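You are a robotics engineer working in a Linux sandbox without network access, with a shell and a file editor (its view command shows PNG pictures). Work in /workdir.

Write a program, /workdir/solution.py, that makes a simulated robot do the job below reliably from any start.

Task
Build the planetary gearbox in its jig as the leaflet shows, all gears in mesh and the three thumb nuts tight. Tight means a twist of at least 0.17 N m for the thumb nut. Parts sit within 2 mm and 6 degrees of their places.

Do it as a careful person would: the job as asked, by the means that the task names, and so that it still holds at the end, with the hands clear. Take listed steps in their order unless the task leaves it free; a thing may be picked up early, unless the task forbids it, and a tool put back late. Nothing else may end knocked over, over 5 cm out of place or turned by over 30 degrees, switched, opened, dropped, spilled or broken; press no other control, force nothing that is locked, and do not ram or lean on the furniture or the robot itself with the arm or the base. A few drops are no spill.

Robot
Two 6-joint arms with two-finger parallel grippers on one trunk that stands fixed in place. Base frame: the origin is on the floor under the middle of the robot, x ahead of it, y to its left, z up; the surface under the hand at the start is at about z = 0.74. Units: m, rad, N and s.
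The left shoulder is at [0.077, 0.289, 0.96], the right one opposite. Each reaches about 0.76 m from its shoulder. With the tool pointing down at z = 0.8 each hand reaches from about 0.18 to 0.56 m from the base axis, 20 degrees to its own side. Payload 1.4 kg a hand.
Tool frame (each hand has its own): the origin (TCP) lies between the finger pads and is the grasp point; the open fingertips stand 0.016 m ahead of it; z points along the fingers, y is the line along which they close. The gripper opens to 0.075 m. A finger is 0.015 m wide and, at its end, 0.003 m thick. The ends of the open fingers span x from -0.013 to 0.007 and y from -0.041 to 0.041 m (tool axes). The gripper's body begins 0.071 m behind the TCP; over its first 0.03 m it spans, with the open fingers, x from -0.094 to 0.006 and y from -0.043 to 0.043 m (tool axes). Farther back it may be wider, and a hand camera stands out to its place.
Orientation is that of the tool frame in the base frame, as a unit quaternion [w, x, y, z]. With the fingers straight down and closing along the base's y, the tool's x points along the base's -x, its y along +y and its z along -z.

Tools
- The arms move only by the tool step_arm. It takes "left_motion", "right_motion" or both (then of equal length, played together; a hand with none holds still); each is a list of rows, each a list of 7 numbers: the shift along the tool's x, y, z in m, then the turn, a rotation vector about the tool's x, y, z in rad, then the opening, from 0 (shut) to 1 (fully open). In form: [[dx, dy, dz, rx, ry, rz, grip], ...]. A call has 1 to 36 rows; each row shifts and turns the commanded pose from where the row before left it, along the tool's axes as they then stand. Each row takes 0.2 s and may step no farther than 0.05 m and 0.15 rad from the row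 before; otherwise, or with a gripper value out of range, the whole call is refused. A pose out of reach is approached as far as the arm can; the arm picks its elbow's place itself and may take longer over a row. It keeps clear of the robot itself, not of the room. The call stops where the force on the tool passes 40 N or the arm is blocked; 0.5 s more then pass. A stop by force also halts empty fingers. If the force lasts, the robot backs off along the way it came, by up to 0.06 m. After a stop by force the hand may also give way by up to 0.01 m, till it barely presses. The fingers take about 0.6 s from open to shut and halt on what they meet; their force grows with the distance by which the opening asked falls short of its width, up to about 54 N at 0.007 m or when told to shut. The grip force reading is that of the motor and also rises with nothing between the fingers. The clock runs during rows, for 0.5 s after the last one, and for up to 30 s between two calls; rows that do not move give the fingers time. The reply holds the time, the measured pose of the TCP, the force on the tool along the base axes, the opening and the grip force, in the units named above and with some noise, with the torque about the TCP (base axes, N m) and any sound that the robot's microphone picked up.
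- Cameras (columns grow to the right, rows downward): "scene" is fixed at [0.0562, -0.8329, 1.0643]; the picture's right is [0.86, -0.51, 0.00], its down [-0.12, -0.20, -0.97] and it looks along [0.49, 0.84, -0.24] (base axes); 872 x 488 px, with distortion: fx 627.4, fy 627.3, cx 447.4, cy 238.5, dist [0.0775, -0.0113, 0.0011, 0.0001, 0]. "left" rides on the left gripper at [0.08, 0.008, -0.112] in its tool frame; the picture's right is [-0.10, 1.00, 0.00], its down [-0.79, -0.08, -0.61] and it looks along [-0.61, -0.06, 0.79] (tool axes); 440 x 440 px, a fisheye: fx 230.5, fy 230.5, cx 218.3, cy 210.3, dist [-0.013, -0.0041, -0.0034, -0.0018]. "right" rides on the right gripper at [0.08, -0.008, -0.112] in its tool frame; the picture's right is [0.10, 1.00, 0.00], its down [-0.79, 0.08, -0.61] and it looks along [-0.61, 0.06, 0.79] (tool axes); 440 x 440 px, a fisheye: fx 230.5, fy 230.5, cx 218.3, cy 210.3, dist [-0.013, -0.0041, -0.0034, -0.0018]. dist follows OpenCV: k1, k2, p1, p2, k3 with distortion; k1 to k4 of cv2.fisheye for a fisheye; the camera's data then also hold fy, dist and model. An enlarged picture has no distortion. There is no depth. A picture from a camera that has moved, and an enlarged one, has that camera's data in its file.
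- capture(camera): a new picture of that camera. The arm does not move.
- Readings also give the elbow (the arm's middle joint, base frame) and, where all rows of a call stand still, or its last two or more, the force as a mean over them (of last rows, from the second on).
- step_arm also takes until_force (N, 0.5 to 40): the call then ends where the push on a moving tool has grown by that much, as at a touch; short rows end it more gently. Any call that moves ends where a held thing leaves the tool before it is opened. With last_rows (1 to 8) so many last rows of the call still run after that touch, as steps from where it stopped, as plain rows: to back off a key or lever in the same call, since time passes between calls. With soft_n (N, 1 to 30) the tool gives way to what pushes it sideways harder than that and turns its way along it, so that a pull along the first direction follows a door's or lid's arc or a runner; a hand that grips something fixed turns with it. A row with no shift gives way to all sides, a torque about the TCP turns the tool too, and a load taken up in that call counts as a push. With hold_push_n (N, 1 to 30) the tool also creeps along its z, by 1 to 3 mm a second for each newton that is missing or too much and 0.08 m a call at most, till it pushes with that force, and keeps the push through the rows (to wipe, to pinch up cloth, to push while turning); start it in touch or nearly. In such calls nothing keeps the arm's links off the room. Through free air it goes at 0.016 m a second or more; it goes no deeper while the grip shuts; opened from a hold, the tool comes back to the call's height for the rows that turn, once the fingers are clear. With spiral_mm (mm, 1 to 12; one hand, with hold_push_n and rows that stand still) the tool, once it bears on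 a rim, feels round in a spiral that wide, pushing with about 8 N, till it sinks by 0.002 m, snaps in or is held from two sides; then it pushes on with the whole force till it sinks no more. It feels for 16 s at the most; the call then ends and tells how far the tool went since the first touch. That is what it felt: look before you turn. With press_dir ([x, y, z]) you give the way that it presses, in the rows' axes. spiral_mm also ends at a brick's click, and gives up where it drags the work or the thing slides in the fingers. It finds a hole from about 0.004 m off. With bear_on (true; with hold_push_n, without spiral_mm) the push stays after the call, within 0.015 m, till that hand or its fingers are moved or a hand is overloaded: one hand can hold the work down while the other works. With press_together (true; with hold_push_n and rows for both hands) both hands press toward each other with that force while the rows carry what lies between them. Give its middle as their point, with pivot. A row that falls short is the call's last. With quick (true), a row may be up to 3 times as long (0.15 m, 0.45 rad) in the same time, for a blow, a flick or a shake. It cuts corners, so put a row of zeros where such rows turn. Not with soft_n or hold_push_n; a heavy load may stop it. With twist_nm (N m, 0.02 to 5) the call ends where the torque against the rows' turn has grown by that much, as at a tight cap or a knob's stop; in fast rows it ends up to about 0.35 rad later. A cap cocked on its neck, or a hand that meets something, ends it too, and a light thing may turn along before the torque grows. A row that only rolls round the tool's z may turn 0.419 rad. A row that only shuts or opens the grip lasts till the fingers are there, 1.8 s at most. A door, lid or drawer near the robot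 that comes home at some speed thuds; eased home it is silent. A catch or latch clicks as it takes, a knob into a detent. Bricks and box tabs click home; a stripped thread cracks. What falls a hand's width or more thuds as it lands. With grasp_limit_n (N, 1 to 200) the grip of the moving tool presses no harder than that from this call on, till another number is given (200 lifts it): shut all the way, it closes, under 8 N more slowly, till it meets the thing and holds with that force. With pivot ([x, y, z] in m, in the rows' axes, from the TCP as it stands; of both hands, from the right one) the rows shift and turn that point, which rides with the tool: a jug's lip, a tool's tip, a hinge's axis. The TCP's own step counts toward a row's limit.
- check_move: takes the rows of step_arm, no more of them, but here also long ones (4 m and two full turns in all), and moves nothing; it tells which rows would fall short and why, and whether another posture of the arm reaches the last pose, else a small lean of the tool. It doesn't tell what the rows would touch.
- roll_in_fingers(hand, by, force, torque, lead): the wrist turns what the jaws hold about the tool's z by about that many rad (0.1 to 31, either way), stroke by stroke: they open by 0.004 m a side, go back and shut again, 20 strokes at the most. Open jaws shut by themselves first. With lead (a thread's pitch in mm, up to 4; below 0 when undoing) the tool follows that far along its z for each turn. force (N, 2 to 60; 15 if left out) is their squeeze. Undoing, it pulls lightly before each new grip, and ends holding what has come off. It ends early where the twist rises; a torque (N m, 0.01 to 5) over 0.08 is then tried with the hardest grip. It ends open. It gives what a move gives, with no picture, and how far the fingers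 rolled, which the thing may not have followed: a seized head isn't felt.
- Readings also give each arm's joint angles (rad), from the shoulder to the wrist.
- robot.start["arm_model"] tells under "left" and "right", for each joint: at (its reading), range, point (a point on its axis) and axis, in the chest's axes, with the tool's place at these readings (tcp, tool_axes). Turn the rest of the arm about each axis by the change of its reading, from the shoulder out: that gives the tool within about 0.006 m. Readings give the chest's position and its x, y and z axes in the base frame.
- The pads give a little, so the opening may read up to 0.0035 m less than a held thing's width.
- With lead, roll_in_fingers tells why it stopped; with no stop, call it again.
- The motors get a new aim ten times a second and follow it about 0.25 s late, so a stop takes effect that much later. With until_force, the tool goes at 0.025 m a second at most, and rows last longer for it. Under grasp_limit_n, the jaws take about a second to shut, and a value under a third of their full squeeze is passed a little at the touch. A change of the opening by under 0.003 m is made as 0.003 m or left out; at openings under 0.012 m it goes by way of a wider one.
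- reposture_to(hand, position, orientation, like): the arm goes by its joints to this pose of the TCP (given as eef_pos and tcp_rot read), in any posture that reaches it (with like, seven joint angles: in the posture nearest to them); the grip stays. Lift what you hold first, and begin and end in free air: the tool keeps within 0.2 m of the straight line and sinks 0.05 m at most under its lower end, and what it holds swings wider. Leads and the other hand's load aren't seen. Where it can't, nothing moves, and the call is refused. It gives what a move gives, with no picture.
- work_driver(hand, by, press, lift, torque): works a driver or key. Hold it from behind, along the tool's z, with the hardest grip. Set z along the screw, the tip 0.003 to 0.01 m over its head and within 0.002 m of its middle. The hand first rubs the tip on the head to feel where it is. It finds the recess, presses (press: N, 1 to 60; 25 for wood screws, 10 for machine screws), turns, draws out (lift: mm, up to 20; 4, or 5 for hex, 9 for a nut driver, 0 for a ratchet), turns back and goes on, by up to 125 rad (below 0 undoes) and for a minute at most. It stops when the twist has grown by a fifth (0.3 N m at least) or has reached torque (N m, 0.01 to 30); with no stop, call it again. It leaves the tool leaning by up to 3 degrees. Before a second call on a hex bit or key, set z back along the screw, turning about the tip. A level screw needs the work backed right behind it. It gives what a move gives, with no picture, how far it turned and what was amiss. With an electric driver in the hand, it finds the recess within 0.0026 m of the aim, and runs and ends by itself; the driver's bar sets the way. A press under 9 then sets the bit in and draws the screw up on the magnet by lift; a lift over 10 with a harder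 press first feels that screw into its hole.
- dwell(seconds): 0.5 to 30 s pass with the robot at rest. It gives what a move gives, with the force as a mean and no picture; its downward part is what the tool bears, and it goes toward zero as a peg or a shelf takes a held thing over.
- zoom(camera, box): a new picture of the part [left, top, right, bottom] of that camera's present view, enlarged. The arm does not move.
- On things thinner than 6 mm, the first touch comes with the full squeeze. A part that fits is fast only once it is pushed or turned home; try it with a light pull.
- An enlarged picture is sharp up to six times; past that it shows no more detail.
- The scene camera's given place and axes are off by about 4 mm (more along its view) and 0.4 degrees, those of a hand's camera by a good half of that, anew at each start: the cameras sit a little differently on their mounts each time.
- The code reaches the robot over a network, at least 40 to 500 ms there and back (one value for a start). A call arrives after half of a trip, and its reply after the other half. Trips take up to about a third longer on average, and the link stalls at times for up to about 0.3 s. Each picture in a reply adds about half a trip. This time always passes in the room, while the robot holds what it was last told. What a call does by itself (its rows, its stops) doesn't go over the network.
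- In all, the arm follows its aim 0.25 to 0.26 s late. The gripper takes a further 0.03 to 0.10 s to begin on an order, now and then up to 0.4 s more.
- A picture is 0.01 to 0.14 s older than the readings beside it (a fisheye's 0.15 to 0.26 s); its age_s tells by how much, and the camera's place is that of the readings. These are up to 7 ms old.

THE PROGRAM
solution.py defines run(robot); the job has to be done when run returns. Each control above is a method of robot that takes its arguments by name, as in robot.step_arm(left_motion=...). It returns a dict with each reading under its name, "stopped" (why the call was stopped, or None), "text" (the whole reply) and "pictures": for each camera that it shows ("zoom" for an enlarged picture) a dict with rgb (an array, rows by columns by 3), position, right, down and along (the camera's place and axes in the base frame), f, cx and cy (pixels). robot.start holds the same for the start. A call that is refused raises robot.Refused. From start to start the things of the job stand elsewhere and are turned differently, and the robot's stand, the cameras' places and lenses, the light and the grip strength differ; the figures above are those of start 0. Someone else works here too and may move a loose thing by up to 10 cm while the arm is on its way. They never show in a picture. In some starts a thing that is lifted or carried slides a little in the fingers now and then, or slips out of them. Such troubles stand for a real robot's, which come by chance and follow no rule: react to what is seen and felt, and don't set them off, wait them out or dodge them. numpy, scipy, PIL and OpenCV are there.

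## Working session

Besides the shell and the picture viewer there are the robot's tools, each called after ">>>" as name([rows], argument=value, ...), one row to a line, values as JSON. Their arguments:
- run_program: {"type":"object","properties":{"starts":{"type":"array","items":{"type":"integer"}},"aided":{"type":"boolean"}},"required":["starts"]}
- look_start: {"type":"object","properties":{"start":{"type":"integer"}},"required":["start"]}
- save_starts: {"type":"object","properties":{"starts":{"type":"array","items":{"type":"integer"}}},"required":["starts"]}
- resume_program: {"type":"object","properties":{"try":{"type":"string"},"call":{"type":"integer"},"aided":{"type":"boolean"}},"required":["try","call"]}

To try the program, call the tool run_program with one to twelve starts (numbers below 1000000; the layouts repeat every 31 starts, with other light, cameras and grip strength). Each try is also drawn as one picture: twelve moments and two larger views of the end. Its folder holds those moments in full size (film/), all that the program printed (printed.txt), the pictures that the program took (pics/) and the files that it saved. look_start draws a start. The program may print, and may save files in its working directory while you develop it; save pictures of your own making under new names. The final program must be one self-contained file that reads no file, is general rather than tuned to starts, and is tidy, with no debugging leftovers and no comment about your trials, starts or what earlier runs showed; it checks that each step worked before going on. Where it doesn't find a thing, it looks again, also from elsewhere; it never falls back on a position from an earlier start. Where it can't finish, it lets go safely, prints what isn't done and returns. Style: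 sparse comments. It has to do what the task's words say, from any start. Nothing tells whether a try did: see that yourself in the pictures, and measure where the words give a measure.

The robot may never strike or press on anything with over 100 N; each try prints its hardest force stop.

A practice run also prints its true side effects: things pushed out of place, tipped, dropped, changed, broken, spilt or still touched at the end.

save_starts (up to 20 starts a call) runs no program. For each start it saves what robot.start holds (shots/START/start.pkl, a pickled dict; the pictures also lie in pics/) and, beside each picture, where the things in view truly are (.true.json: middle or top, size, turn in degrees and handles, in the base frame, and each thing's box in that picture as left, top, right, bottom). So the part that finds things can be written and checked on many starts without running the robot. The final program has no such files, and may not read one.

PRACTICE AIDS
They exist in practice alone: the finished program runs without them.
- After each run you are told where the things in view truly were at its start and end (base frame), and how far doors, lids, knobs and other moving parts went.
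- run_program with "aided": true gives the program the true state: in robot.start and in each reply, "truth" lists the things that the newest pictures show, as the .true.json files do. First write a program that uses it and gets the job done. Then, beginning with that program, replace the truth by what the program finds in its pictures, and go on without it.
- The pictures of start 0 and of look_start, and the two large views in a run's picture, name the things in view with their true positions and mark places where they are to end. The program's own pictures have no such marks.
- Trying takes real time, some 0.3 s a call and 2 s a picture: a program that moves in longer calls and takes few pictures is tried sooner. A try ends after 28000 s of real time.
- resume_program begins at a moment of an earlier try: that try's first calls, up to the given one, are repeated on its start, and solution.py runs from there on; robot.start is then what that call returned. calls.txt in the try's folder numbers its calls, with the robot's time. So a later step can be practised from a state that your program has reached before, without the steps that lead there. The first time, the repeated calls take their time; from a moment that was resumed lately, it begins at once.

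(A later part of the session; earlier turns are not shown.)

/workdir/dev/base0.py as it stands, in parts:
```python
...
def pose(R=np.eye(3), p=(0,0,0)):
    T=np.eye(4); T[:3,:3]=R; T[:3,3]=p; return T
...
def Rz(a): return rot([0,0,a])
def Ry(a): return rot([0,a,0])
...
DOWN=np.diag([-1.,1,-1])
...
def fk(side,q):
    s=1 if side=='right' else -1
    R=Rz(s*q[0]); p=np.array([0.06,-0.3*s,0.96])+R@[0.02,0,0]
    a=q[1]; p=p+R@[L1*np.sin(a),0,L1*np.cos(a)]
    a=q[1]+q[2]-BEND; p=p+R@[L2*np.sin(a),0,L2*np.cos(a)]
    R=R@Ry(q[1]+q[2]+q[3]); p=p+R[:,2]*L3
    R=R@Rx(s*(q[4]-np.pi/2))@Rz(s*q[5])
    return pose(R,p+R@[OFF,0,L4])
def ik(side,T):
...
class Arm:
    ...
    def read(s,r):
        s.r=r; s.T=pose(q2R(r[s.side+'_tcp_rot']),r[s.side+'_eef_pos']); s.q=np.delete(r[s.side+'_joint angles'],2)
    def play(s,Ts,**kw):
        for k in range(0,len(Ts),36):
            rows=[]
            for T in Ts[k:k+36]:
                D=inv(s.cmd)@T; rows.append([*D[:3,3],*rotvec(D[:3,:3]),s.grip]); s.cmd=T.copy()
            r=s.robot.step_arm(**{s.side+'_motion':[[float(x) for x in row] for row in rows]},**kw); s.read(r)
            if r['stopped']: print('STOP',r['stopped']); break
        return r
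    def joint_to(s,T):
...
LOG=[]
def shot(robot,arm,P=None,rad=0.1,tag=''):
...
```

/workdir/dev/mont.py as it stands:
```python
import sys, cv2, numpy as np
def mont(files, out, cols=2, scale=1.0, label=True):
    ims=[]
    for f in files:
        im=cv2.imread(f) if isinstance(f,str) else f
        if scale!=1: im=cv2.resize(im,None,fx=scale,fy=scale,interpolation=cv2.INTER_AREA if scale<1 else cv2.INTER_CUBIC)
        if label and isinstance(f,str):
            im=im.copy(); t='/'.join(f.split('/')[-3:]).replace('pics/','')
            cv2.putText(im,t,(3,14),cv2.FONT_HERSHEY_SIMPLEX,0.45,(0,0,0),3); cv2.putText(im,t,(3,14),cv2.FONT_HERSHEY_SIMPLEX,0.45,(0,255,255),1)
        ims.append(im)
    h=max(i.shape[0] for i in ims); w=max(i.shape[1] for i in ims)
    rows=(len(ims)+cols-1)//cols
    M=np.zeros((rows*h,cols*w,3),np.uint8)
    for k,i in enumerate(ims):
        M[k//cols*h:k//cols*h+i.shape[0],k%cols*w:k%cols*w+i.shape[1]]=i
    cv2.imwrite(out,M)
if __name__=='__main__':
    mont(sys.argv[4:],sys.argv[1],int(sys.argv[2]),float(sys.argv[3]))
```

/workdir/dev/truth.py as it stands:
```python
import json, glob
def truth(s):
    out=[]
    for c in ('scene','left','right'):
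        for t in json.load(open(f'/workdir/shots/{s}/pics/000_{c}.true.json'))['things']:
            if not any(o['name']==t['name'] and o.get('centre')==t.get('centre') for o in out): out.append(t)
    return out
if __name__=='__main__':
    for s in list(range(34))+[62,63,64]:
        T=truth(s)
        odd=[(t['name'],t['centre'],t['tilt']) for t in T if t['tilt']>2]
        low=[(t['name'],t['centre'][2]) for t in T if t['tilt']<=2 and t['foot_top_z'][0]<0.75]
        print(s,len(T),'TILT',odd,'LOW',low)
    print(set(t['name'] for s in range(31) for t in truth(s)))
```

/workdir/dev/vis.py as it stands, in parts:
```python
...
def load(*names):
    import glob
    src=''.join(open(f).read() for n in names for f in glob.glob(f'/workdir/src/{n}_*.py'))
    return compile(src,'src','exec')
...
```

View /workdir/start0/pics/000_scene.png

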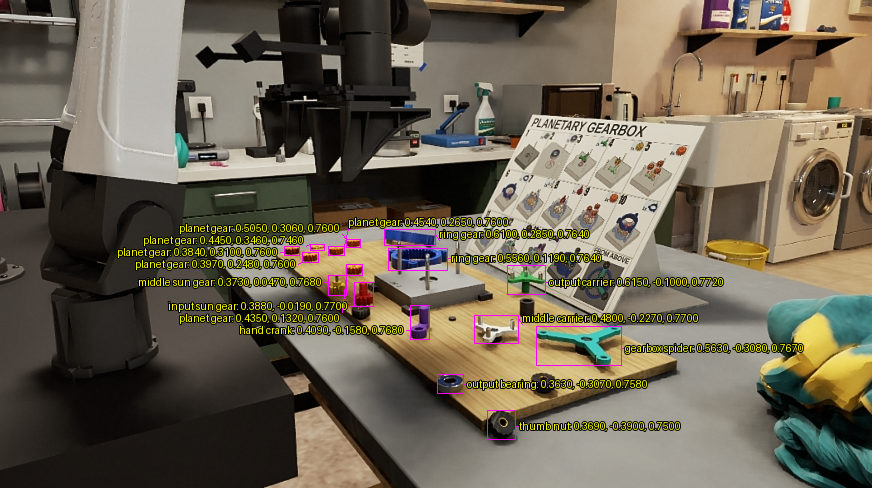

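```bash
cd /workdir; python dev/mont.py dev/a.png 2 1.6 start0/pics/000_left.png start0/pics/000_right.png; cat dev/exp2.py; python dev/truth.py | cut -c1-420
```

```text
def run(robot):
    import os
    st=int(os.getcwd().split('start')[-1])
    x=pickle.load(open('/workdir/dev/cal0.pkl','rb'))[st]
    cal={'left':x[2:38],'right':x[38:]}
    A={s:Arm(robot,s) for s in ('left','right')}
    things=robot.start['truth']
    park={s:pose(Rz(0)@DOWN,[0.28,0.42*(1 if s=='left' else -1),0.98]) for s in A}
    for s in A: A[s].joint_to(park[s])
    p0=robot.start['pictures']['scene']
    for t in things:
        X=(inv(campose(p0))@[*t['centre'],1])[:3]; xy=X[:2]/X[2]; r2=xy@xy; u=xy*(1+p0['dist'][0]*r2+p0['dist'][1]*r2*r2)*p0['f']+[p0['cx'],p0['cy']]
        h=max(40,max(t['size'])*0.6*p0['f']/X[2])
        p=robot.zoom(camera='scene',box=[int(v) for v in (u[0]-h,u[1]-h,u[0]+h,u[1]+h)])['pictures']['zoom']
        LOG.append(dict(side='scene',pic=p,tag=t))
    rng=np.random.default_rng(1)
    seen={}
    for t in things:
        P=np.array(t['centre']); s='left' if P[1]>0 else 'right'; arm=A[s]; sg=1 if s=='left' else -1
        seen[t['name']]=seen.get(t['name'],0)+1
        if seen[t['name']]>2: continue
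        n=0; tries=0
        while n<7 and tries<3000:
            tries+=1
            az=np.arctan2(P[1]-0.3*sg,P[0]-0.06)
            R=Rz(az+rng.uniform(-1.7,1.7))@Ry([0.3,0.1,-0.2,-0.4,-0.6,-0.8,-0.9][n]+rng.normal(0,0.02+tries/3000))@DOWN
            T=pose(R,P-R@[0.015,0,0.05+max(t['size'])*0.25])
            low=min((T@c)[2] for c in ([0,0,0.016,1],[0.1,0,-0.11,1],[-0.094,0,-0.071,1]))
            if low<0.80: T[2,3]+=0.80-low
            q=ik(s,T)
            if q is None or max((T@[x,0,-0.071,1])[0] for x in (-0.094,0.1))>[t['centre'][0] for t in things if t['name']=='middle carrier'][0]+0.17: continue
            Tc=fk(s,q-cal[s][:6])
            if ik(s,Tc) is None: continue
            up=arm.cmd.copy(); up[2,3]=max(up[2,3],0.88)
            if ik(s,up) is not None: arm.line_to(up)
            up=Tc.copy(); up[2,3]=max(up[2,3],0.88)
            if not arm.joint_to(up): continue
            arm.line_to(Tc); n+=1
            Tt=fk(s,arm.q+cal[s][:6])
            shot(robot,arm,(arm.T@inv(Tt)@[*P,1])[:3],0.011+max(t['size'])*0.6,t)
            LOG[-1]['corr']=Tt@inv(arm.T)
        up=arm.cmd.copy(); up[2,3]=max(up[2,3],0.9); arm.line_to(up)
        arm.joint_to(park[s])
    pickle.dump(dict(log=LOG,things=things),open('log.pkl','wb'))
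0 16 TILT [('ring gear', [0.61, 0.285, 0.764], 15), ('thumb nut', [0.369, -0.39, 0.75], 38)] LOW [('planet gear', 0.746)]
1 16 TILT [('middle sun gear', [0.335, -0.103, 0.753], 90), ('ring gear', [0.572, 0.378, 0.762], 13)] LOW [('planet gear', 0.746)]
2 16 TILT [('middle sun gear', [0.271, -0.074, 0.75], 125), ('input sun gear', [0.408, -0.38, 0.751], 112), ('planet gear', [0.294, 0.256, 0.753], 43)] LOW []
3 16 TILT [('middle sun gear', [0.339, -0.301, 0.759], 42), ('planet gear', [0.347, 0.243, 0.754], 53), ('planet gear', [0.347, 0.027, 0.754], 55)] LOW [('planet gear', 0.746)]
4 16 TILT [('input sun gear', [0.389, -0.476, 0.751], 112), ('planet gear', [0.326, 0.03, 0.746], 180), ('planet gear', [0.49, 0.278, 0.753], 51)] LOW [('hand crank', 0.754)]
5 16 TILT [('middle sun gear', [0.418, -0.28, 0.75], 126), ('planet gear', [0.448, 0.235, 0.754], 57), ('planet gear', [0.466, 0.377, 0.754], 58)] LOW [('planet gear', 0.746)]
6 16 TILT [('planet gear', [0.447, 0.144, 0.754], 55), ('thumb nut', [0.445, -0.399, 0.75], 38)] LOW [('planet gear', 0.746)]
7 16 TILT [('planet gear', [0.397, 0.049, 0.753], 50), ('hand crank', [0.392, -0.259, 0.763], 28)] LOW [('planet gear', 0.746)]
8 16 TILT [('planet gear', [0.393, -0.001, 0.753], 90), ('ring gear', [0.66, 0.362, 0.76], 13), ('hand crank', [0.371, -0.27, 0.749], 92), ('thumb nut', [0.395, -0.054, 0.75], 38)] LOW [('planet gear', 0.746)]
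9 16 TILT [('output carrier', [0.692, -0.188, 0.766], 56), ('middle sun gear', [0.439, -0.353, 0.759], 45), ('planet gear', [0.56, 0.28, 0.753], 41), ('ring gear', [0.663, 0.28, 0.762], 12), ('hand crank', [0.527, -0.45, 0.762], 21), ('thumb nut', [0.445, -0.313, 0.75], 38)] LOW []
10 16 TILT [('output carrier', [0.651, -0.227, 0.773], 56), ('planet gear', [0.397, 0.139, 0.753], 51)] LOW [('planet gear', 0.746)]
11 16 TILT [('output carrier', [0.626, -0.14, 0.772], 3), ('middle sun gear', [0.367, -0.127, 0.75], 125), ('planet gear', [0.398, 0.156, 0.754], 58), ('ring gear', [0.667, 0.335, 0.758], 12), ('thumb nut', [0.395, -0.24, 0.75], 38)] LOW []
12 16 TILT [('input sun gear', [0.312, -0.286, 0.751], 112), ('hand crank', [0.471, -0.349, 0.761], 27)] LOW [('planet gear', 0.746), ('planet gear', 0.746)]
13 16 TILT [('planet gear', [0.444, 0.169, 0.754], 90), ('planet gear', [0.447, 0.034, 0.754], 56), ('ring gear', [0.661, 0.294, 0.759], 11)] LOW [('input sun gear', 0.756), ('planet gear', 0.746)]
14 16 TILT [('output carrier', [0.57, -0.057, 0.773], 4), ('planet gear', [0.416, 0.43, 0.753], 43), ('thumb nut', [0.345, -0.218, 0.75], 38)] LOW [('input sun gear', 0.756), ('hand crank', 0.754)]
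15 16 TILT [('planet gear', [0.444, -0.029, 0.753], 42)] LOW [('planet gear', 0.746), ('thumb nut', 0.747)]
16 16 TILT [('planet gear', [0.446, 0.385, 0.753], 90), ('thumb nut', [0.344, -0.11, 0.75], 36)] LOW [('planet gear', 0.746)]
17 16 TILT [('ring gear', [0.509, 0.24, 0.76], 11)] LOW [('planet gear', 0.746)]
18 16 TILT [('output bearing', [0.45, -0.337, 0.752], 48), ('input sun gear', [0.307, -0.031, 0.751], 114)] LOW []
19 16 TILT [] LOW [('planet gear', 0.746)]
20 16 TILT [('input sun gear', [0.511, -0.528, 0.751], 112), ('planet gear', [0.691, 0.232, 0.752], 38)] LOW [('planet gear', 0.746)]
21 16 TILT [('planet gear', [0.392, -0.054, 0.753], 90), ('thumb nut', [0.436, -0.489, 0.752], 60)] LOW [('output bearing', 0.744), ('planet gear', 0.746)]
22 16 TILT [('planet gear', [0.447, -0.071, 0.754], 53), ('planet gear', [0.447, 0.164, 0.754], 53), ('planet gear', [0.447, -0.237, 0.754], 50)] LOW [('hand crank', 0.754)]
23 16 TILT [] LOW [('input sun gear', 0.756), ('planet gear', 0.746), ('thumb nut', 0.747)]
24 16 TILT [('output bearing', [0.398, -0.104, 0.752], 47), ('output carrier', [0.639, -0.163, 0.773], 56), ('input sun gear', [0.354, -0.214, 0.751], 112), ('planet gear', [0.394, 0.203, 0.753], 90), ('planet gear', [0.393, 0.135, 0.752], 38), ('ring gear', [0.681, 0.267, 0.763], 12)] LOW [('planet gear', 0.746), ('thumb nut', 0.747)]
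25 16 TILT [('output carrier', [0.547, -0.214, 0.773], 56)] LOW [('middle sun gear', 0.754)]
26 16 TILT [('planet gear', [0.446, 0.322, 0.753], 46), ('planet gear', [0.444, 0.076, 0.753], 42)] LOW [('hand crank', 0.754)]
27 16 TILT [('planet gear', [0.391, 0.177, 0.753], 90), ('ring gear', [0.685, 0.31, 0.758], 12)] LOW [('planet gear', 0.746), ('planet gear', 0.746)]
28 16 TILT [('output bearing', [0.539, -0.435, 0.753], 55), ('ring gear', [0.628, 0.284, 0.761], 13)] LOW [('planet gear', 0.746), ('planet gear', 0.746)]
29 16 TILT [('input sun gear', [0.362, -0.276, 0.751], 112), ('planet gear', [0.396, 0.263, 0.753], 47), ('planet gear', [0.506, 0.295, 0.746], 180), ('ring gear', [0.675, 0.254, 0.76], 11)] LOW [('planet gear', 0.746), ('hand crank', 0.754)]
30 16 TILT [('planet gear', [0.46, 0.282, 0.753], 90), ('planet gear', [0.447, -0.049, 0.754], 54)] LOW [('planet gear', 0.746), ('thumb nut', 0.747)]
31 16 TILT [('ring gear', [0.61, 0.285, 0.764], 15), ('thumb nut', [0.369, -0.39, 0.75], 38)] LOW [('planet gear', 0.746)]
32 16 TILT [('middle sun gear', [0.335, -0.103, 0.753], 90), ('ring gear', [0.572, 0.378, 0.762], 13)] LOW [('planet gear', 0.746)]
33 16 TILT [('middle sun gear', [0.271, -0.074, 0.75], 125), ('input sun gear', [0.408, -0.38, 0.751], 112), ('planet gear', [0.294, 0.256, 0.753], 43)] LOW []
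62 16 TILT [('ring gear', [0.61, 0.285, 0.764], 15), ('thumb nut', [0.369, -0.39, 0.75], 38)] LOW [('planet gear', 0.746)]
63 16 TILT [('middle sun gear', [0.335, -0.103, 0.753], 90), ('ring gear', [0.572, 0.378, 0.762], 13)] LOW [('planet gear', 0.746)]
64 16 TILT [('middle sun gear', [0.271, -0.074, 0.75], 125), ('input sun gear', [0.408, -0.38, 0.751], 112), ('planet gear', [0.294, 0.256, 0.753], 43)] LOW []
{'thumb nut', 'output bearing', 'hand crank', 'middle sun gear', 'middle carrier', 'output carrier', 'input sun gear', 'planet gear', 'ring gear', 'gearbox spider'}
```

View /workdir/dev/a.png

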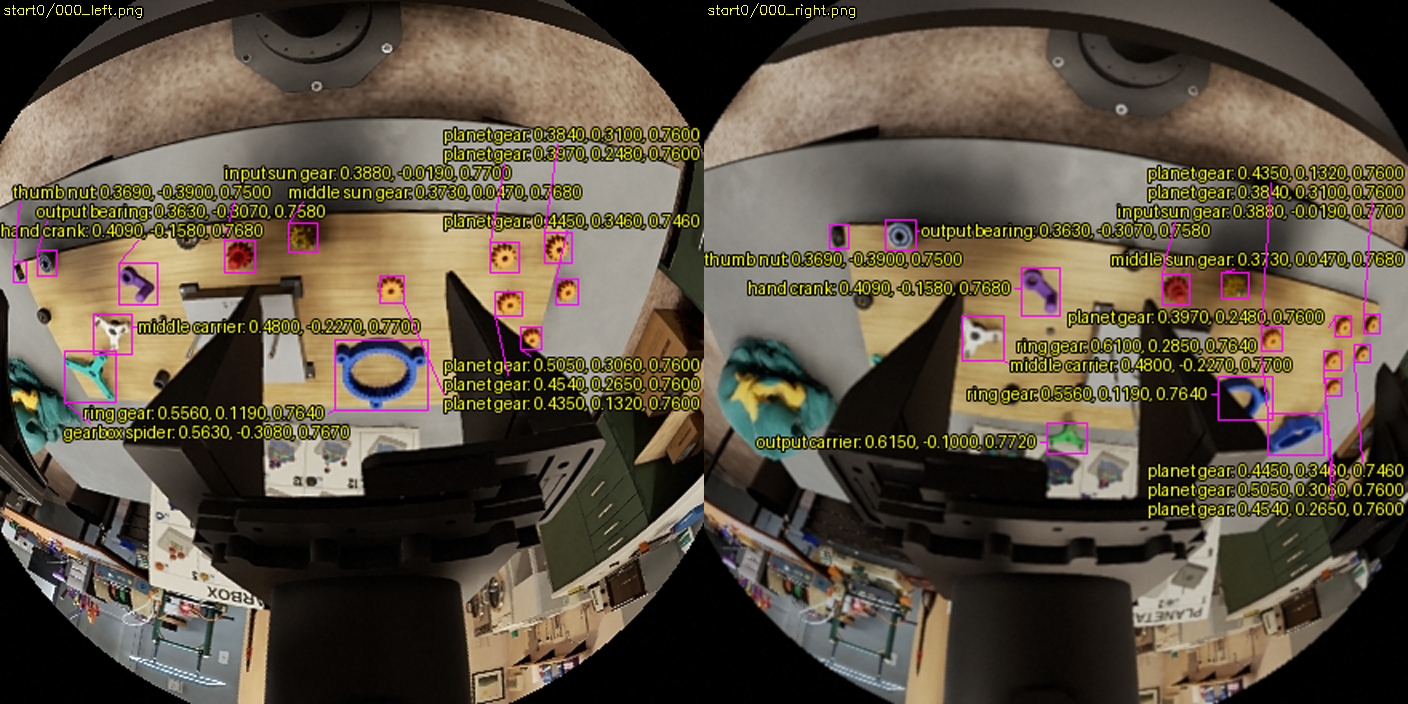

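```bash
cd /workdir; cat > dev/t7.py <<'EOF'
import sys; sys.path.insert(0,'dev')
from base0 import *
np.set_printoptions(precision=2,suppress=True,linewidth=200)
for s in (0,2):
    L=[l for l in pickle.load(open(f'runs/007_start{s}/log.pkl','rb'))['log'] if l['side']!='scene']
    for side in ('left','right'):
        E=np.array([np.degrees(l['q']-ik(side,l['cmd'])) for l in L if l['side']==side])
        print(s,side,len(E),'mean',E.mean(0),'sd',E.std(0),'min',E.min(0),'max',E.max(0))
        P=np.array([(l['T']-l['cmd'])[:3,3]*1e3 for l in L if l['side']==side]); print('   pos',P.mean(0),P.std(0))
        F=np.array([l['F'] for l in L if l['side']==side]); print('   F',F.mean(0),F.std(0))
print(E[:20])
EOF
python dev/t7.py; cat runs/007_start0/calls.txt | head -20; python - <<'EOF'
import pickle
s=pickle.load(open('/workdir/shots/0/start.pkl','rb'))
print(s.keys()); print(s['text'][:1500]); print({k:v for k,v in s['pictures']['left'].items() if k!='rgb'})
EOF
```

```text
0 left 35 mean [-0.1  -0.37  0.21  0.01 -0.01 -0.03] sd [0.13 0.42 0.82 0.57 0.26 0.27] min [-0.41 -1.1  -2.23 -1.18 -0.44 -0.76] max [0.1  0.97 2.14 1.87 0.46 0.44]
   pos [-0.52  0.71  1.58] [1.38 1.17 1.86]
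   F [0.2  0.05 0.97] [1.86 0.61 0.64]
0 right 49 mean [ 0.07 -0.14 -0.01  0.05 -0.05  0.17] sd [0.2  0.32 0.54 0.41 0.32 0.31] min [-0.27 -0.83 -1.76 -0.94 -0.65 -0.39] max [0.64 0.79 1.36 1.15 0.62 0.85]
   pos [-0.11  0.64  0.64] [1.46 1.41 1.5 ]
   F [ 0.24 -0.14  1.16] [1.6  1.07 0.73]
2 left 35 mean [ 0.01 -1.05 -0.74  1.82 -0.04  0.07] sd [0.18 0.71 0.85 1.38 0.36 0.25] min [-0.35 -2.85 -2.84 -0.03 -0.64 -0.6 ] max [0.43 0.13 0.54 5.52 0.57 0.59]
   pos [-0.62 -0.19  7.96] [1.13 1.05 6.62]
   F [-0.23  0.17  1.15] [0.59 0.6  0.61]
2 right 49 mean [-0.09 -0.8  -0.65  1.4   0.03 -0.11] sd [0.18 0.91 0.54 1.11 0.26 0.29] min [-0.48 -3.9  -2.24 -0.07 -0.43 -0.85] max [0.28 0.49 0.54 5.22 0.49 0.55]
   pos [ 0.35 -0.7   5.85] [1.06 1.24 4.12]
   F [-0.08 -0.09  1.13] [0.69 0.58 0.52]
[[ 0.07 -0.31  0.1   0.08  0.48 -0.26]
 [-0.1   0.01 -0.44  0.46  0.04  0.23]
 [-0.1  -0.82  0.54 -0.03  0.23  0.28]
 [ 0.28 -0.53 -0.51  1.21 -0.05 -0.25]
 [ 0.09  0.01 -0.17  0.17  0.46  0.2 ]
 [ 0.19 -0.14 -0.3   0.58 -0.21 -0.04]
 [ 0.22  0.39 -0.45  0.43  0.01  0.26]
 [ 0.06  0.49 -1.6   0.99 -0.43  0.3 ]
 [-0.01  0.08 -0.71  0.35  0.4  -0.37]
 [-0.08 -0.23 -0.23  0.24  0.27 -0.02]
 [ 0.03 -0.02 -0.24  0.14 -0.04 -0.34]
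 [ 0.02  0.16 -0.41  0.46  0.35  0.19]
 [-0.05 -0.12 -0.35  0.41  0.18  0.11]
 [-0.34  0.23 -0.91  0.85 -0.02 -0.13]
 [ 0.15  0.41 -1.42  1.15 -0.37  0.55]
 [-0.18 -0.13 -0.25  0.24  0.16 -0.12]
 [-0.04 -0.21  0.    0.19 -0.06 -0.47]
 [-0.15 -0.15 -0.23  0.42  0.3   0.  ]
 [-0.14 -0.16  0.28 -0.07 -0.32 -0.19]
 [-0.21 -0.24 -0.18  0.58  0.04 -0.04]]
1 2.4 s step_arm
2 4.5 s step_arm
3 4.6 s zoom
4 4.8 s zoom
5 5.0 s zoom
6 5.2 s zoom
7 5.5 s zoom
8 5.7 s zoom
9 5.8 s zoom
10 6.1 s zoom
11 6.3 s zoom
12 6.5 s zoom
13 6.7 s zoom
14 6.9 s zoom
15 7.1 s zoom
16 7.3 s zoom
17 7.5 s zoom
18 7.7 s zoom
19 8.7 s step_arm
20 10.3 s step_arm
dict_keys(['stopped', 'text', 'time', 'left_eef_pos', 'left_tcp_rot', 'left_wrist_force', 'left_ft_torque', 'left_width', 'left_gripper_force', 'left_joint angles', 'left_elbow', 'right_eef_pos', 'right_tcp_rot', 'right_wrist_force', 'right_ft_torque', 'right_width', 'right_gripper_force', 'right_joint angles', 'right_elbow', 'chest position', 'chest axes', 'pictures', 'arm_model'])
time: 0.0
left_eef_pos: [0.3169, 0.1036, 0.9778]
left_tcp_rot: [-0.001, 0.003, 1.0, -0.003]
left_wrist_force: [-0.8, 0.5, 0.6]
left_ft_torque: [0.01, 0.0, 0.03]
left_width: 0.075
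left_gripper_force: 0.0
left_joint angles: [0.576, 0.335, 0.0, 1.442, 1.363, 1.566, 0.571]
left_elbow: [0.1501, 0.242, 1.209]
right_eef_pos: [0.3016, -0.1441, 0.9777]
right_tcp_rot: [0.002, -0.001, 1.0, 0.003]
right_wrist_force: [-0.2, 0.0, 0.3]
right_ft_torque: [-0.01, 0.01, -0.02]
right_width: 0.075
right_gripper_force: 0.0
right_joint angles: [0.497, 0.197, 0.0, 1.618, 1.321, 1.566, 0.496]
right_elbow: [0.1229, -0.266, 1.2189]
chest position: [0.0001, 0.0001, 0.9599]
chest axes: [[1.0, -0.0002, 0.0], [0.0002, 1.0, 0.0], [0.0, 0.0, 1.0]]
{'position': array([0.2387, 0.1124, 1.0898]), 'right': array([ 0.1046,  0.9945, -0.0062]), 'down': array([ 0.7877, -0.0791,  0.611 ]), 'along': array([ 0.6071, -0.0689, -0.7917]), 'f': 230.5, 'cx': 218.3, 'cy': 210.3, 'fy': 230.5, 'dist': array([-0.013 , -0.0041, -0.0034, -0.0018]), 'model': 'fisheye', 'age_s': 0.212}
```

```bash
cd /workdir; cat > dev/exp3.py <<'EOF'
def run(robot):
    A={s:Arm(robot,s) for s in ('left','right')}
    out={}
    a=A['right']; b=A['left']
    b.joint_to(pose(DOWN,[0.28,0.42,0.98]))
    T0=pose(Rz(0.5)@Ry(-0.35)@DOWN,[0.48,-0.06,0.89])
    a.joint_to(T0)
    print(repr(a.r['right_eef_pos']),repr(a.r['right_tcp_rot']),repr(a.r['right_joint angles']),repr(a.r['right_width']))
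    rec=[]
    def go(T,tag,pre=[]):
        a.play(pre+[T]); rec.append((tag,T.copy(),a.T.copy(),a.q.copy(),a.r['time'],a.r['right_wrist_force']))
    for ax in range(3):
        T=T0.copy()
        for d in [1]*10+[-1]*20+[1]*10:
            T[ax,3]+=d*0.0004; go(T,'step%d'%ax)
    rng=np.random.default_rng(0)
    for mode in ('plain','dither','dither2','down'):
        for k in range(10):
            T=T0.copy(); T[:3,3]+=rng.uniform(-0.005,0.005,3)
            q=ik('right',T)
            if mode=='plain': pre=[]
            if mode=='dither': pre=[fk('right',q+np.radians(x)*np.array([0.5,0.6,0.6,1.2,1.2,1.2])) for x in (1,-0.9,0.8,-0.7,0.6,-0.5,0.4,-0.3,0.2,-0.1)]
            if mode=='dither2': pre=[fk('right',q+np.radians(x)*np.array([0.5,0.6,0.6,1.2,1.2,1.2])) for x in (1,1,-0.8,-0.8,0.6,0.6,-0.4,-0.4,0.2,0.2)]
            if mode=='down': pre=[pose(T[:3,:3],T[:3,3]+[0,0,z]) for z in (0.02,0.02,0.015,0.01,0.006,0.003)]
            go(T,mode,pre)
            a.read(robot.dwell(seconds=0.5)); rec.append((mode+'+',T.copy(),a.T.copy(),a.q.copy(),a.r['time'],a.r['right_wrist_force']))
    out['rec']=rec
    for s,arm in A.items():
        sg=1 if s=='left' else -1
        arm.joint_to(pose(Ry(-0.2)@DOWN,[0.42,0.2*sg,0.84]))
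        for g in (1,0.7,0.4,0.2,0.0):
            arm.grip=g; arm.play([arm.cmd]*4)
            shot(robot,arm,tag='fish')
            shot(robot,arm,(arm.T@[0,0,0,1])[:3],0.05,'fingers')
            shot(robot,arm,(arm.T@[0,0,-0.02,1])[:3],0.085,'wide')
        arm.grip=0.5
        arm.joint_to(pose(DOWN,[0.28,0.42*sg,0.98]))
    b.joint_to(pose(Rz(-1.2)@Ry(-0.9)@DOWN,[0.38,0.1,0.99]))
    out['poses']=[]
    for yaw in (-1.2,-0.4,0.4,1.2,2.0):
        a.joint_to(pose(Rz(yaw)@DOWN,[0.42,-0.14,0.92]))
        shot(robot,b,(a.T@[0,0,-0.08,1])[:3],0.16,'other'); out['poses'].append(a.T.copy())
        shot(robot,b,(a.T@[0,0,-0.02,1])[:3],0.06,'other'); out['poses'].append(a.T.copy())
    out['log']=LOG
    pickle.dump(out,open('log.pkl','wb'))
EOF
cat dev/base0.py dev/exp3.py > solution.py
```

```text
(no output)
```

>>> run_program(starts=[19,23])

```text
start 19: the program ran to its end; ended at 265 s after 262 calls; force stops 0; side effects: none; picture: runs/008_start19/film.png
truly, at the start (base frame, m): output bearing middle [0.515, -0.192, 0.758], turned -90.0 degrees; output carrier middle [0.644, -0.248, 0.772], turned 112.0 degrees; middle carrier middle [0.53, -0.277, 0.77], turned -110.0 degrees; middle sun gear middle [0.437, -0.106, 0.768], turned -28.0 degrees; input sun gear middle [0.411, -0.268, 0.77], turned 134.0 degrees; planet gear middle [0.449, 0.096, 0.76], turned 170.0 degrees; planet gear middle [0.437, 0.045, 0.76], turned -112.0 degrees; planet gear middle [0.502, 0.019, 0.76], turned -114.0 degrees; planet gear middle [0.417, 0.145, 0.76], turned 177.0 degrees; planet gear middle [0.407, 0.289, 0.746], turned -154.0 degrees; planet gear middle [0.412, 0.24, 0.76], turned 23.0 degrees; ring gear middle [0.608, 0.264, 0.764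], turned -58.0 degrees; ring gear middle [0.606, 0.069, 0.764], turned -94.0 degrees; gearbox spider middle [0.613, -0.358, 0.767], turned -82.0 degrees; hand crank middle [0.52, -0.373, 0.768], turned 111.0 degrees; thumb nut middle [0.441, -0.42, 0.761], turned -62.0 degrees
truly, at the end (base frame, m): output bearing middle [0.515, -0.192, 0.758], turned -90.0 degrees; output carrier middle [0.644, -0.248, 0.772], turned 112.0 degrees; middle carrier middle [0.53, -0.277, 0.77], turned -110.0 degrees; middle sun gear middle [0.437, -0.106, 0.768], turned -28.0 degrees; input sun gear middle [0.411, -0.268, 0.77], turned 134.0 degrees; planet gear middle [0.449, 0.096, 0.76], turned 170.0 degrees; planet gear middle [0.437, 0.045, 0.76], turned -112.0 degrees; planet gear middle [0.502, 0.019, 0.76], turned -114.0 degrees; planet gear middle [0.417, 0.145, 0.76], turned 177.0 degrees; planet gear middle [0.407, 0.289, 0.746], turned -154.0 degrees; planet gear middle [0.412, 0.24, 0.76], turned 23.0 degrees; ring gear middle [0.608, 0.264, 0.764], turned -58.0 degrees; ring gear middle [0.606, 0.069, 0.764], turned -94.0 degrees; gearbox spider middle [0.613, -0.358, 0.767], turned -82.0 degrees; hand crank middle [0.52, -0.373, 0.768], turned 111.0 degrees; thumb nut middle [0.441, -0.42, 0.761], turned -62.0 degrees
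[0.4833, -0.0596, 0.891] [0.168, -0.241, 0.955, 0.043] [0.517, 0.723, 0.0, 1.192, 0.876, 1.576, 0.021] 0.0751

start 23: the program ran to its end; ended at 322 s after 262 calls; force stops 0; side effects: none; picture: runs/008_start23/film.png
truly, at the start (base frame, m): output bearing middle [0.543, -0.295, 0.758], turned 46.0 degrees; output carrier middle [0.668, -0.179, 0.774], turned -78.0 degrees; middle carrier middle [0.58, -0.227, 0.77], turned -110.0 degrees; middle sun gear middle [0.488, -0.316, 0.768], turned 65.0 degrees; input sun gear middle [0.447, -0.403, 0.756], turned 177.0 degrees; planet gear middle [0.463, 0.24, 0.76], turned -2.0 degrees; planet gear middle [0.531, 0.07, 0.76], turned 139.0 degrees; planet gear middle [0.485, 0.146, 0.76], turned -95.0 degrees; planet gear middle [0.472, 0.059, 0.76], turned -165.0 degrees; planet gear middle [0.476, 0.35, 0.746], turned -96.0 degrees; planet gear middle [0.527, 0.318, 0.76], turned -9.0 degrees; ring gear middle [0.666, 0.27, 0.764], turned 39.0 degrees; ring gear middle [0.656, 0.119, 0.764], turned -94.0 degrees; gearbox spider middle [0.663, -0.308, 0.767], turned -82.0 degrees; hand crank middle [0.483, -0.099, 0.768], turned -115.0 degrees; thumb nut middle [0.521, -0.406, 0.747], turned 22.0 degrees
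truly, at the end (base frame, m): output bearing middle [0.543, -0.295, 0.758], turned 46.0 degrees; output carrier middle [0.668, -0.179, 0.774], turned -78.0 degrees; middle carrier middle [0.58, -0.227, 0.77], turned -110.0 degrees; middle sun gear middle [0.488, -0.316, 0.768], turned 65.0 degrees; input sun gear middle [0.447, -0.403, 0.756], turned 177.0 degrees; planet gear middle [0.463, 0.24, 0.76], turned -2.0 degrees; planet gear middle [0.531, 0.07, 0.76], turned 139.0 degrees; planet gear middle [0.485, 0.146, 0.76], turned -95.0 degrees; planet gear middle [0.472, 0.059, 0.76], turned -165.0 degrees; planet gear middle [0.476, 0.35, 0.746], turned -96.0 degrees; planet gear middle [0.527, 0.318, 0.76], turned -9.0 degrees; ring gear middle [0.666, 0.27, 0.764], turned 39.0 degrees; ring gear middle [0.656, 0.119, 0.764], turned -94.0 degrees; gearbox spider middle [0.663, -0.308, 0.767], turned -82.0 degrees; hand crank middle [0.483, -0.099, 0.768], turned -115.0 degrees; thumb nut middle [0.521, -0.406, 0.747], turned 22.0 degrees
[0.478, -0.0602, 0.89] [0.168, -0.247, 0.953, 0.044] [0.522, 0.703, 0.0, 1.229, 0.86, 1.576, 0.016] 0.075
```

```bash
cd /workdir; python -c "import matplotlib; print(matplotlib.__version__)"; cat > dev/t8.py <<'EOF'
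import sys; sys.path.insert(0,'dev')
from base0 import *
np.set_printoptions(precision=1,suppress=True,linewidth=220)
for s in (19,23):
    o=pickle.load(open(f'runs/008_start{s}/log.pkl','rb')); rec=o['rec']
    for ax in range(3):
        R=[r for r in rec if r[0]=='step%d'%ax]
        E=np.array([(r[2]-R[0][1])[:3,3]*1e3 for r in R])
        print(s,'ax',ax); print(E.T)
    for m in ('plain','dither','dither2','down'):
      for t in (m,m+'+'):
        R=[r for r in rec if r[0]==t]
        E=np.array([(r[2]-r[1])[:3,3]*1e3 for r in R]); Q=np.array([np.degrees(r[3]-ik('right',r[1])) for r in R])
        print(s,t,E.mean(0),E.std(0),'q',np.round(Q.mean(0)*10),np.round(Q.std(0)*10))
EOF
python dev/t8.py
```

```text
19 ax 0
[[ 3.3  3.3  3.4  1.7  1.6  1.6  1.6  1.8  3.6  3.9  3.9  2.2  2.2  1.2  0.3  0.3  0.3 -0.6 -0.7 -0.8 -0.8 -1.9 -2.8 -2.8 -2.9 -3.5 -4.3 -4.  -4.7 -4.9 -4.9 -3.5 -2.1 -2.2 -1.9 -2.1 -0.4 -0.4 -0.3  0.3]
 [ 0.9  0.9  0.9 -0.3 -0.3 -0.3 -0.3 -0.4  0.2  0.7  0.3 -0.1 -0.1 -0.2 -0.9 -0.9 -0.9 -0.5 -0.4 -0.9 -0.9 -0.3 -0.5 -0.5 -0.4 -0.1  0.2 -0.3  0.2 -0.4 -0.4  0.3  0.4  0.5 -0.1 -0.1  0.4  0.4  0.4  0.1]
 [ 1.1  1.1  1.1 -1.1 -1.1 -1.1 -1.1 -0.9  1.   1.5  0.5 -0.9 -0.9 -1.6 -1.9 -2.1 -2.1 -1.5 -1.6 -2.4 -2.4 -2.  -1.7 -1.8 -1.7 -1.3 -1.8 -1.4 -0.9 -1.1 -1.1  0.4  1.4  1.4  1.2  1.2  1.5  1.5  1.6  1.6]]
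19 ax 1
[[ 0.3  0.4  1.1  0.9  0.7  0.7  1.2  1.7  0.6  0.6  0.6  1.2  1.6  1.6  1.5  1.1  0.6 -1.4 -1.4 -1.  -1.  -1.  -0.9 -0.9 -1.  -1.1  0.2  0.7 -0.1 -0.8 -0.8 -0.9 -1.  -0.4  0.3  0.4  0.4  0.5  0.4  0.5]
 [ 0.3  0.3  0.9  1.3  1.7  1.8  2.   2.2  3.7  3.7  3.8  3.2  2.4  2.4  2.1  1.6  1.4  0.8  0.8 -0.1 -1.  -1.  -2.2 -2.2 -3.  -4.  -4.  -4.6 -4.9 -5.2 -5.2 -5.2 -4.7 -3.8 -3.1 -3.1 -1.8 -1.8 -1.1  0.4]
 [ 1.9  1.9  2.   2.3  1.9  1.9  1.5  1.3  1.1  1.1  1.1  1.   0.9  0.9  1.1  0.9  0.  -1.5 -1.5 -1.4 -2.1 -2.  -1.3 -1.3 -1.5 -1.3 -0.2  0.  -0.8 -1.6 -1.6 -1.5 -1.7 -0.9  0.   0.1  0.5  0.6  1.2  1.8]]
19 ax 2
[[ 0.8  1.   1.   0.6  0.6  0.6  0.2  0.7  0.5  0.4  0.4  0.4  0.4  0.1  0.1  0.1 -0.2 -0.7 -0.6 -0.5 -0.4 -0.1 -0.1 -0.1 -0.5 -0.4  0.5  0.5  1.   0.4  1.4  1.5  1.5  0.5  0.5  0.7  0.4  0.4  0.6  0.6]
 [ 0.3 -0.2 -0.2  0.  -0.5 -0.5 -1.4 -0.9 -0.5 -0.6 -0.6 -0.6 -0.6 -0.1 -0.1 -0.2 -0.5 -0.7 -0.4 -0.4  0.  -0.4 -0.4 -0.4  0.   0.  -0.2 -0.2 -0.5 -0.8  0.   0.   0.   0.   0.  -0.4  0.1  0.1 -0.7 -0.7]
 [ 1.6  1.4  1.4  2.3  2.5  2.5  2.6  3.5  3.8  3.6  3.6  3.6  3.6  3.1  3.2  2.9  2.3  1.4  0.5  0.5 -0.6 -0.5 -0.5 -0.6 -1.2 -1.  -1.9 -1.9 -2.4 -3.7 -3.  -3.  -3.  -3.  -3.1 -3.  -2.3 -2.3 -2.  -1.9]]
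19 plain [-0.2 -0.8  0.8] [0.6 0.9 1.3] q [-1. -1.  1.  1. -1. -0.] [1. 2. 3. 2. 1. 2.]
19 plain+ [-0.2 -0.8  0.8] [0.7 0.9 1.3] q [-1. -1.  1.  1. -1. -0.] [1. 2. 3. 2. 1. 2.]
19 dither [ 0.4 -0.1  1.2] [0.6 0.6 0.6] q [-0. -0. -2.  1.  0.  0.] [1. 1. 3. 2. 1. 1.]
19 dither+ [ 0.4 -0.2  1.1] [0.6 0.6 0.5] q [-0. -0. -2.  1.  0.  0.] [1. 1. 3. 2. 1. 1.]
19 dither2 [-0.1 -0.4  0.4] [0.8 0.9 0.9] q [-0. -0. -1.  2.  0.  1.] [1. 2. 3. 1. 1. 1.]
19 dither2+ [-0.2 -0.5  0.3] [0.8 0.9 0.8] q [-1. -0. -1.  2.  0.  1.] [1. 2. 3. 1. 1. 1.]
19 down [-0.8 -0.2  1. ] [0.8 0.7 1.2] q [ 0.  1. -4.  7.  0. -0.] [1. 1. 3. 2. 1. 2.]
19 down+ [-0.8 -0.3  1. ] [0.9 0.7 1.2] q [ 0.  1. -4.  6.  0. -0.] [1. 1. 3. 2. 1. 2.]
23 ax 0
[[-1.6 -0.1  0.4  1.3  1.7  1.9  2.3  2.9  3.3  3.4  3.4  3.5  3.3  3.3  1.5  1.4 -0.1 -0.2 -1.  -1.1 -1.  -2.  -2.1 -2.1 -3.5 -3.5 -3.5 -4.2 -4.4 -4.4 -4.4 -4.5 -4.5 -3.8 -3.8 -2.8 -2.6 -0.7 -0.5 -0.5]
 [ 0.2  0.8  1.   1.4  0.7  1.3  1.4  0.8  0.9  1.   1.   1.2  1.3  1.3  0.3  0.4  0.   0.2  0.3  0.5  0.5 -0.3 -0.3 -0.3 -0.5 -0.5 -0.5  0.  -0.1 -0.2 -0.2 -0.2 -0.2  0.   0.   0.2  0.4  1.1  0.8  0.9]
 [-0.3  1.1  1.3  1.6  1.6  1.   1.1  1.2  1.4  1.4  1.4  1.1  1.2  1.2 -0.2 -0.4 -0.7 -0.9 -0.3 -0.4 -0.3 -0.9 -0.9 -0.9 -1.5 -1.5 -1.5 -1.1 -0.9 -0.9 -0.9 -0.9 -0.9 -0.8 -0.7 -0.1  0.2  1.3  1.2  1.2]]
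23 ax 1
[[-0.1  0.2  0.4  0.9  0.5  0.5  0.7  1.   0.7  0.6  0.6  0.6  0.1  0.2  0.2  0.3 -0.2  0.  -1.5 -1.1 -1.6 -1.6 -1.1 -1.2 -1.3 -1.3 -1.1 -1.2 -1.2 -1.3 -1.3 -1.2 -1.2 -1.2 -1.6 -0.9 -0.8 -0.3 -0.2  0.4]
 [ 0.5  1.2  1.   2.   2.6  2.6  3.4  3.7  4.4  4.4  4.4  4.4  3.4  3.   2.6  2.   1.5  1.1  0.2 -0.1 -0.6 -0.7 -1.2 -1.8 -2.1 -2.2 -2.6 -2.9 -4.4 -4.5 -4.5 -4.  -3.9 -3.9 -3.  -2.6 -2.6 -1.4 -1.4 -0.1]
 [ 1.2  1.2  1.4  1.4  1.7  1.8  1.6  1.4  1.9  1.7  1.7  1.7  0.6  0.5  0.7  0.1 -0.6 -0.6 -1.1 -0.4 -1.  -1.  -0.8 -1.3 -0.8 -0.9 -0.5 -0.7 -0.5 -0.5 -0.5  0.2  0.1  0.1 -0.3  0.4  0.5  1.4  1.4  1.3]]
23 ax 2
[[ 0.3  0.4  0.4  0.8  0.8  0.8  0.8  0.8  0.4  0.4  0.1  0.3  0.3 -0.8 -0.7 -0.7 -0.7 -0.6 -0.4 -0.6 -0.6 -0.3 -0.3 -0.2  0.  -0.7 -0.7 -0.4 -0.4  0.   0.   0.1 -0.1 -0.1 -0.1  0.8  1.1  1.3  1.3  0.6]
 [ 0.4  0.4  0.5  0.7  0.7  0.5  0.5  0.5 -0.3 -0.3  0.2  0.6  0.7 -0.1 -0.2 -0.2 -0.1 -0.1 -0.1 -0.3 -0.3 -0.1 -0.2 -0.1  0.  -0.1 -0.1 -0.1  0.   0.1  0.1  0.8  1.   1.   1.   1.   1.1  1.   1.   1.2]
 [ 0.9  0.9  0.9  2.7  2.7  2.9  2.9  2.9  3.   3.   3.2  3.1  3.2  1.7  1.4  1.5  1.5  1.5  1.3  1.1  1.1  0.7  0.6  0.3 -0.1 -1.4 -1.5 -1.6 -2.3 -2.7 -2.7 -2.4 -2.4 -2.4 -2.3 -1.5 -1.2 -0.9 -0.9 -0.1]]
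23 plain [ 0.   0.3 -0.1] [0.8 0.6 1.5] q [ 1.  1. -1.  0.  1.  0.] [1. 2. 2. 2. 1. 2.]
23 plain+ [ 0.1  0.3 -0.1] [0.8 0.5 1.5] q [ 1.  1. -1.  0.  1.  0.] [1. 2. 1. 2. 1. 2.]
23 dither [ 0.6 -0.1  1.3] [0.5 0.3 0.7] q [-0.  0. -4.  3.  0. -1.] [1. 1. 2. 2. 1. 1.]
23 dither+ [ 0.6 -0.   1.3] [0.5 0.3 0.6] q [-0.  0. -4.  3.  0. -1.] [1. 1. 3. 2. 1. 1.]
23 dither2 [0.4 0.1 1.3] [0.3 0.3 0.3] q [ 0. -0. -3.  2.  1.  0.] [1. 1. 2. 1. 1. 1.]
23 dither2+ [ 0.3 -0.   1. ] [0.4 0.3 0.5] q [ 0. -0. -2.  2.  1.  0.] [1. 1. 2. 1. 1. 1.]
23 down [-0.6 -0.4  1.7] [0.2 0.4 0.9] q [-0. -1. -3.  5. -1. -1.] [1. 1. 1. 1. 1. 2.]
23 down+ [-0.6 -0.4  1.5] [0.2 0.4 0.8] q [-0. -1. -3.  5. -1. -1.] [1. 1. 1. 1. 1. 2.]Traceback (most recent call last):
  File "<string>", line 1, in <module>
    import matplotlib; print(matplotlib.__version__)
    ^^^^^^^^^^^^^^^^^
ModuleNotFoundError: No module named 'matplotlib'
```

```bash
cd /workdir; cat > dev/t9.py <<'EOF'
import sys; sys.path.insert(0,'dev')
from base0 import *
from mont import mont
o=pickle.load(open(f'runs/008_start19/log.pkl','rb')); L=o['log']
F=[l['pic']['rgb'][:,:,::-1] for l in L if l['tag']=='fingers']; W=[l['pic']['rgb'][:,:,::-1] for l in L if l['tag']=='wide']
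g=lambda x:(255*(x/255.)**0.6).astype(np.uint8)
mont([g(x) for x in F[5:10:2]+W[5:10:2]],'dev/a.png',3)
mont([g(l['pic']['rgb'][:,:,::-1]) for l in L if l['tag']=='other'],'dev/b.png',4)
EOF
python dev/t9.py
```

```text
(no output)
```

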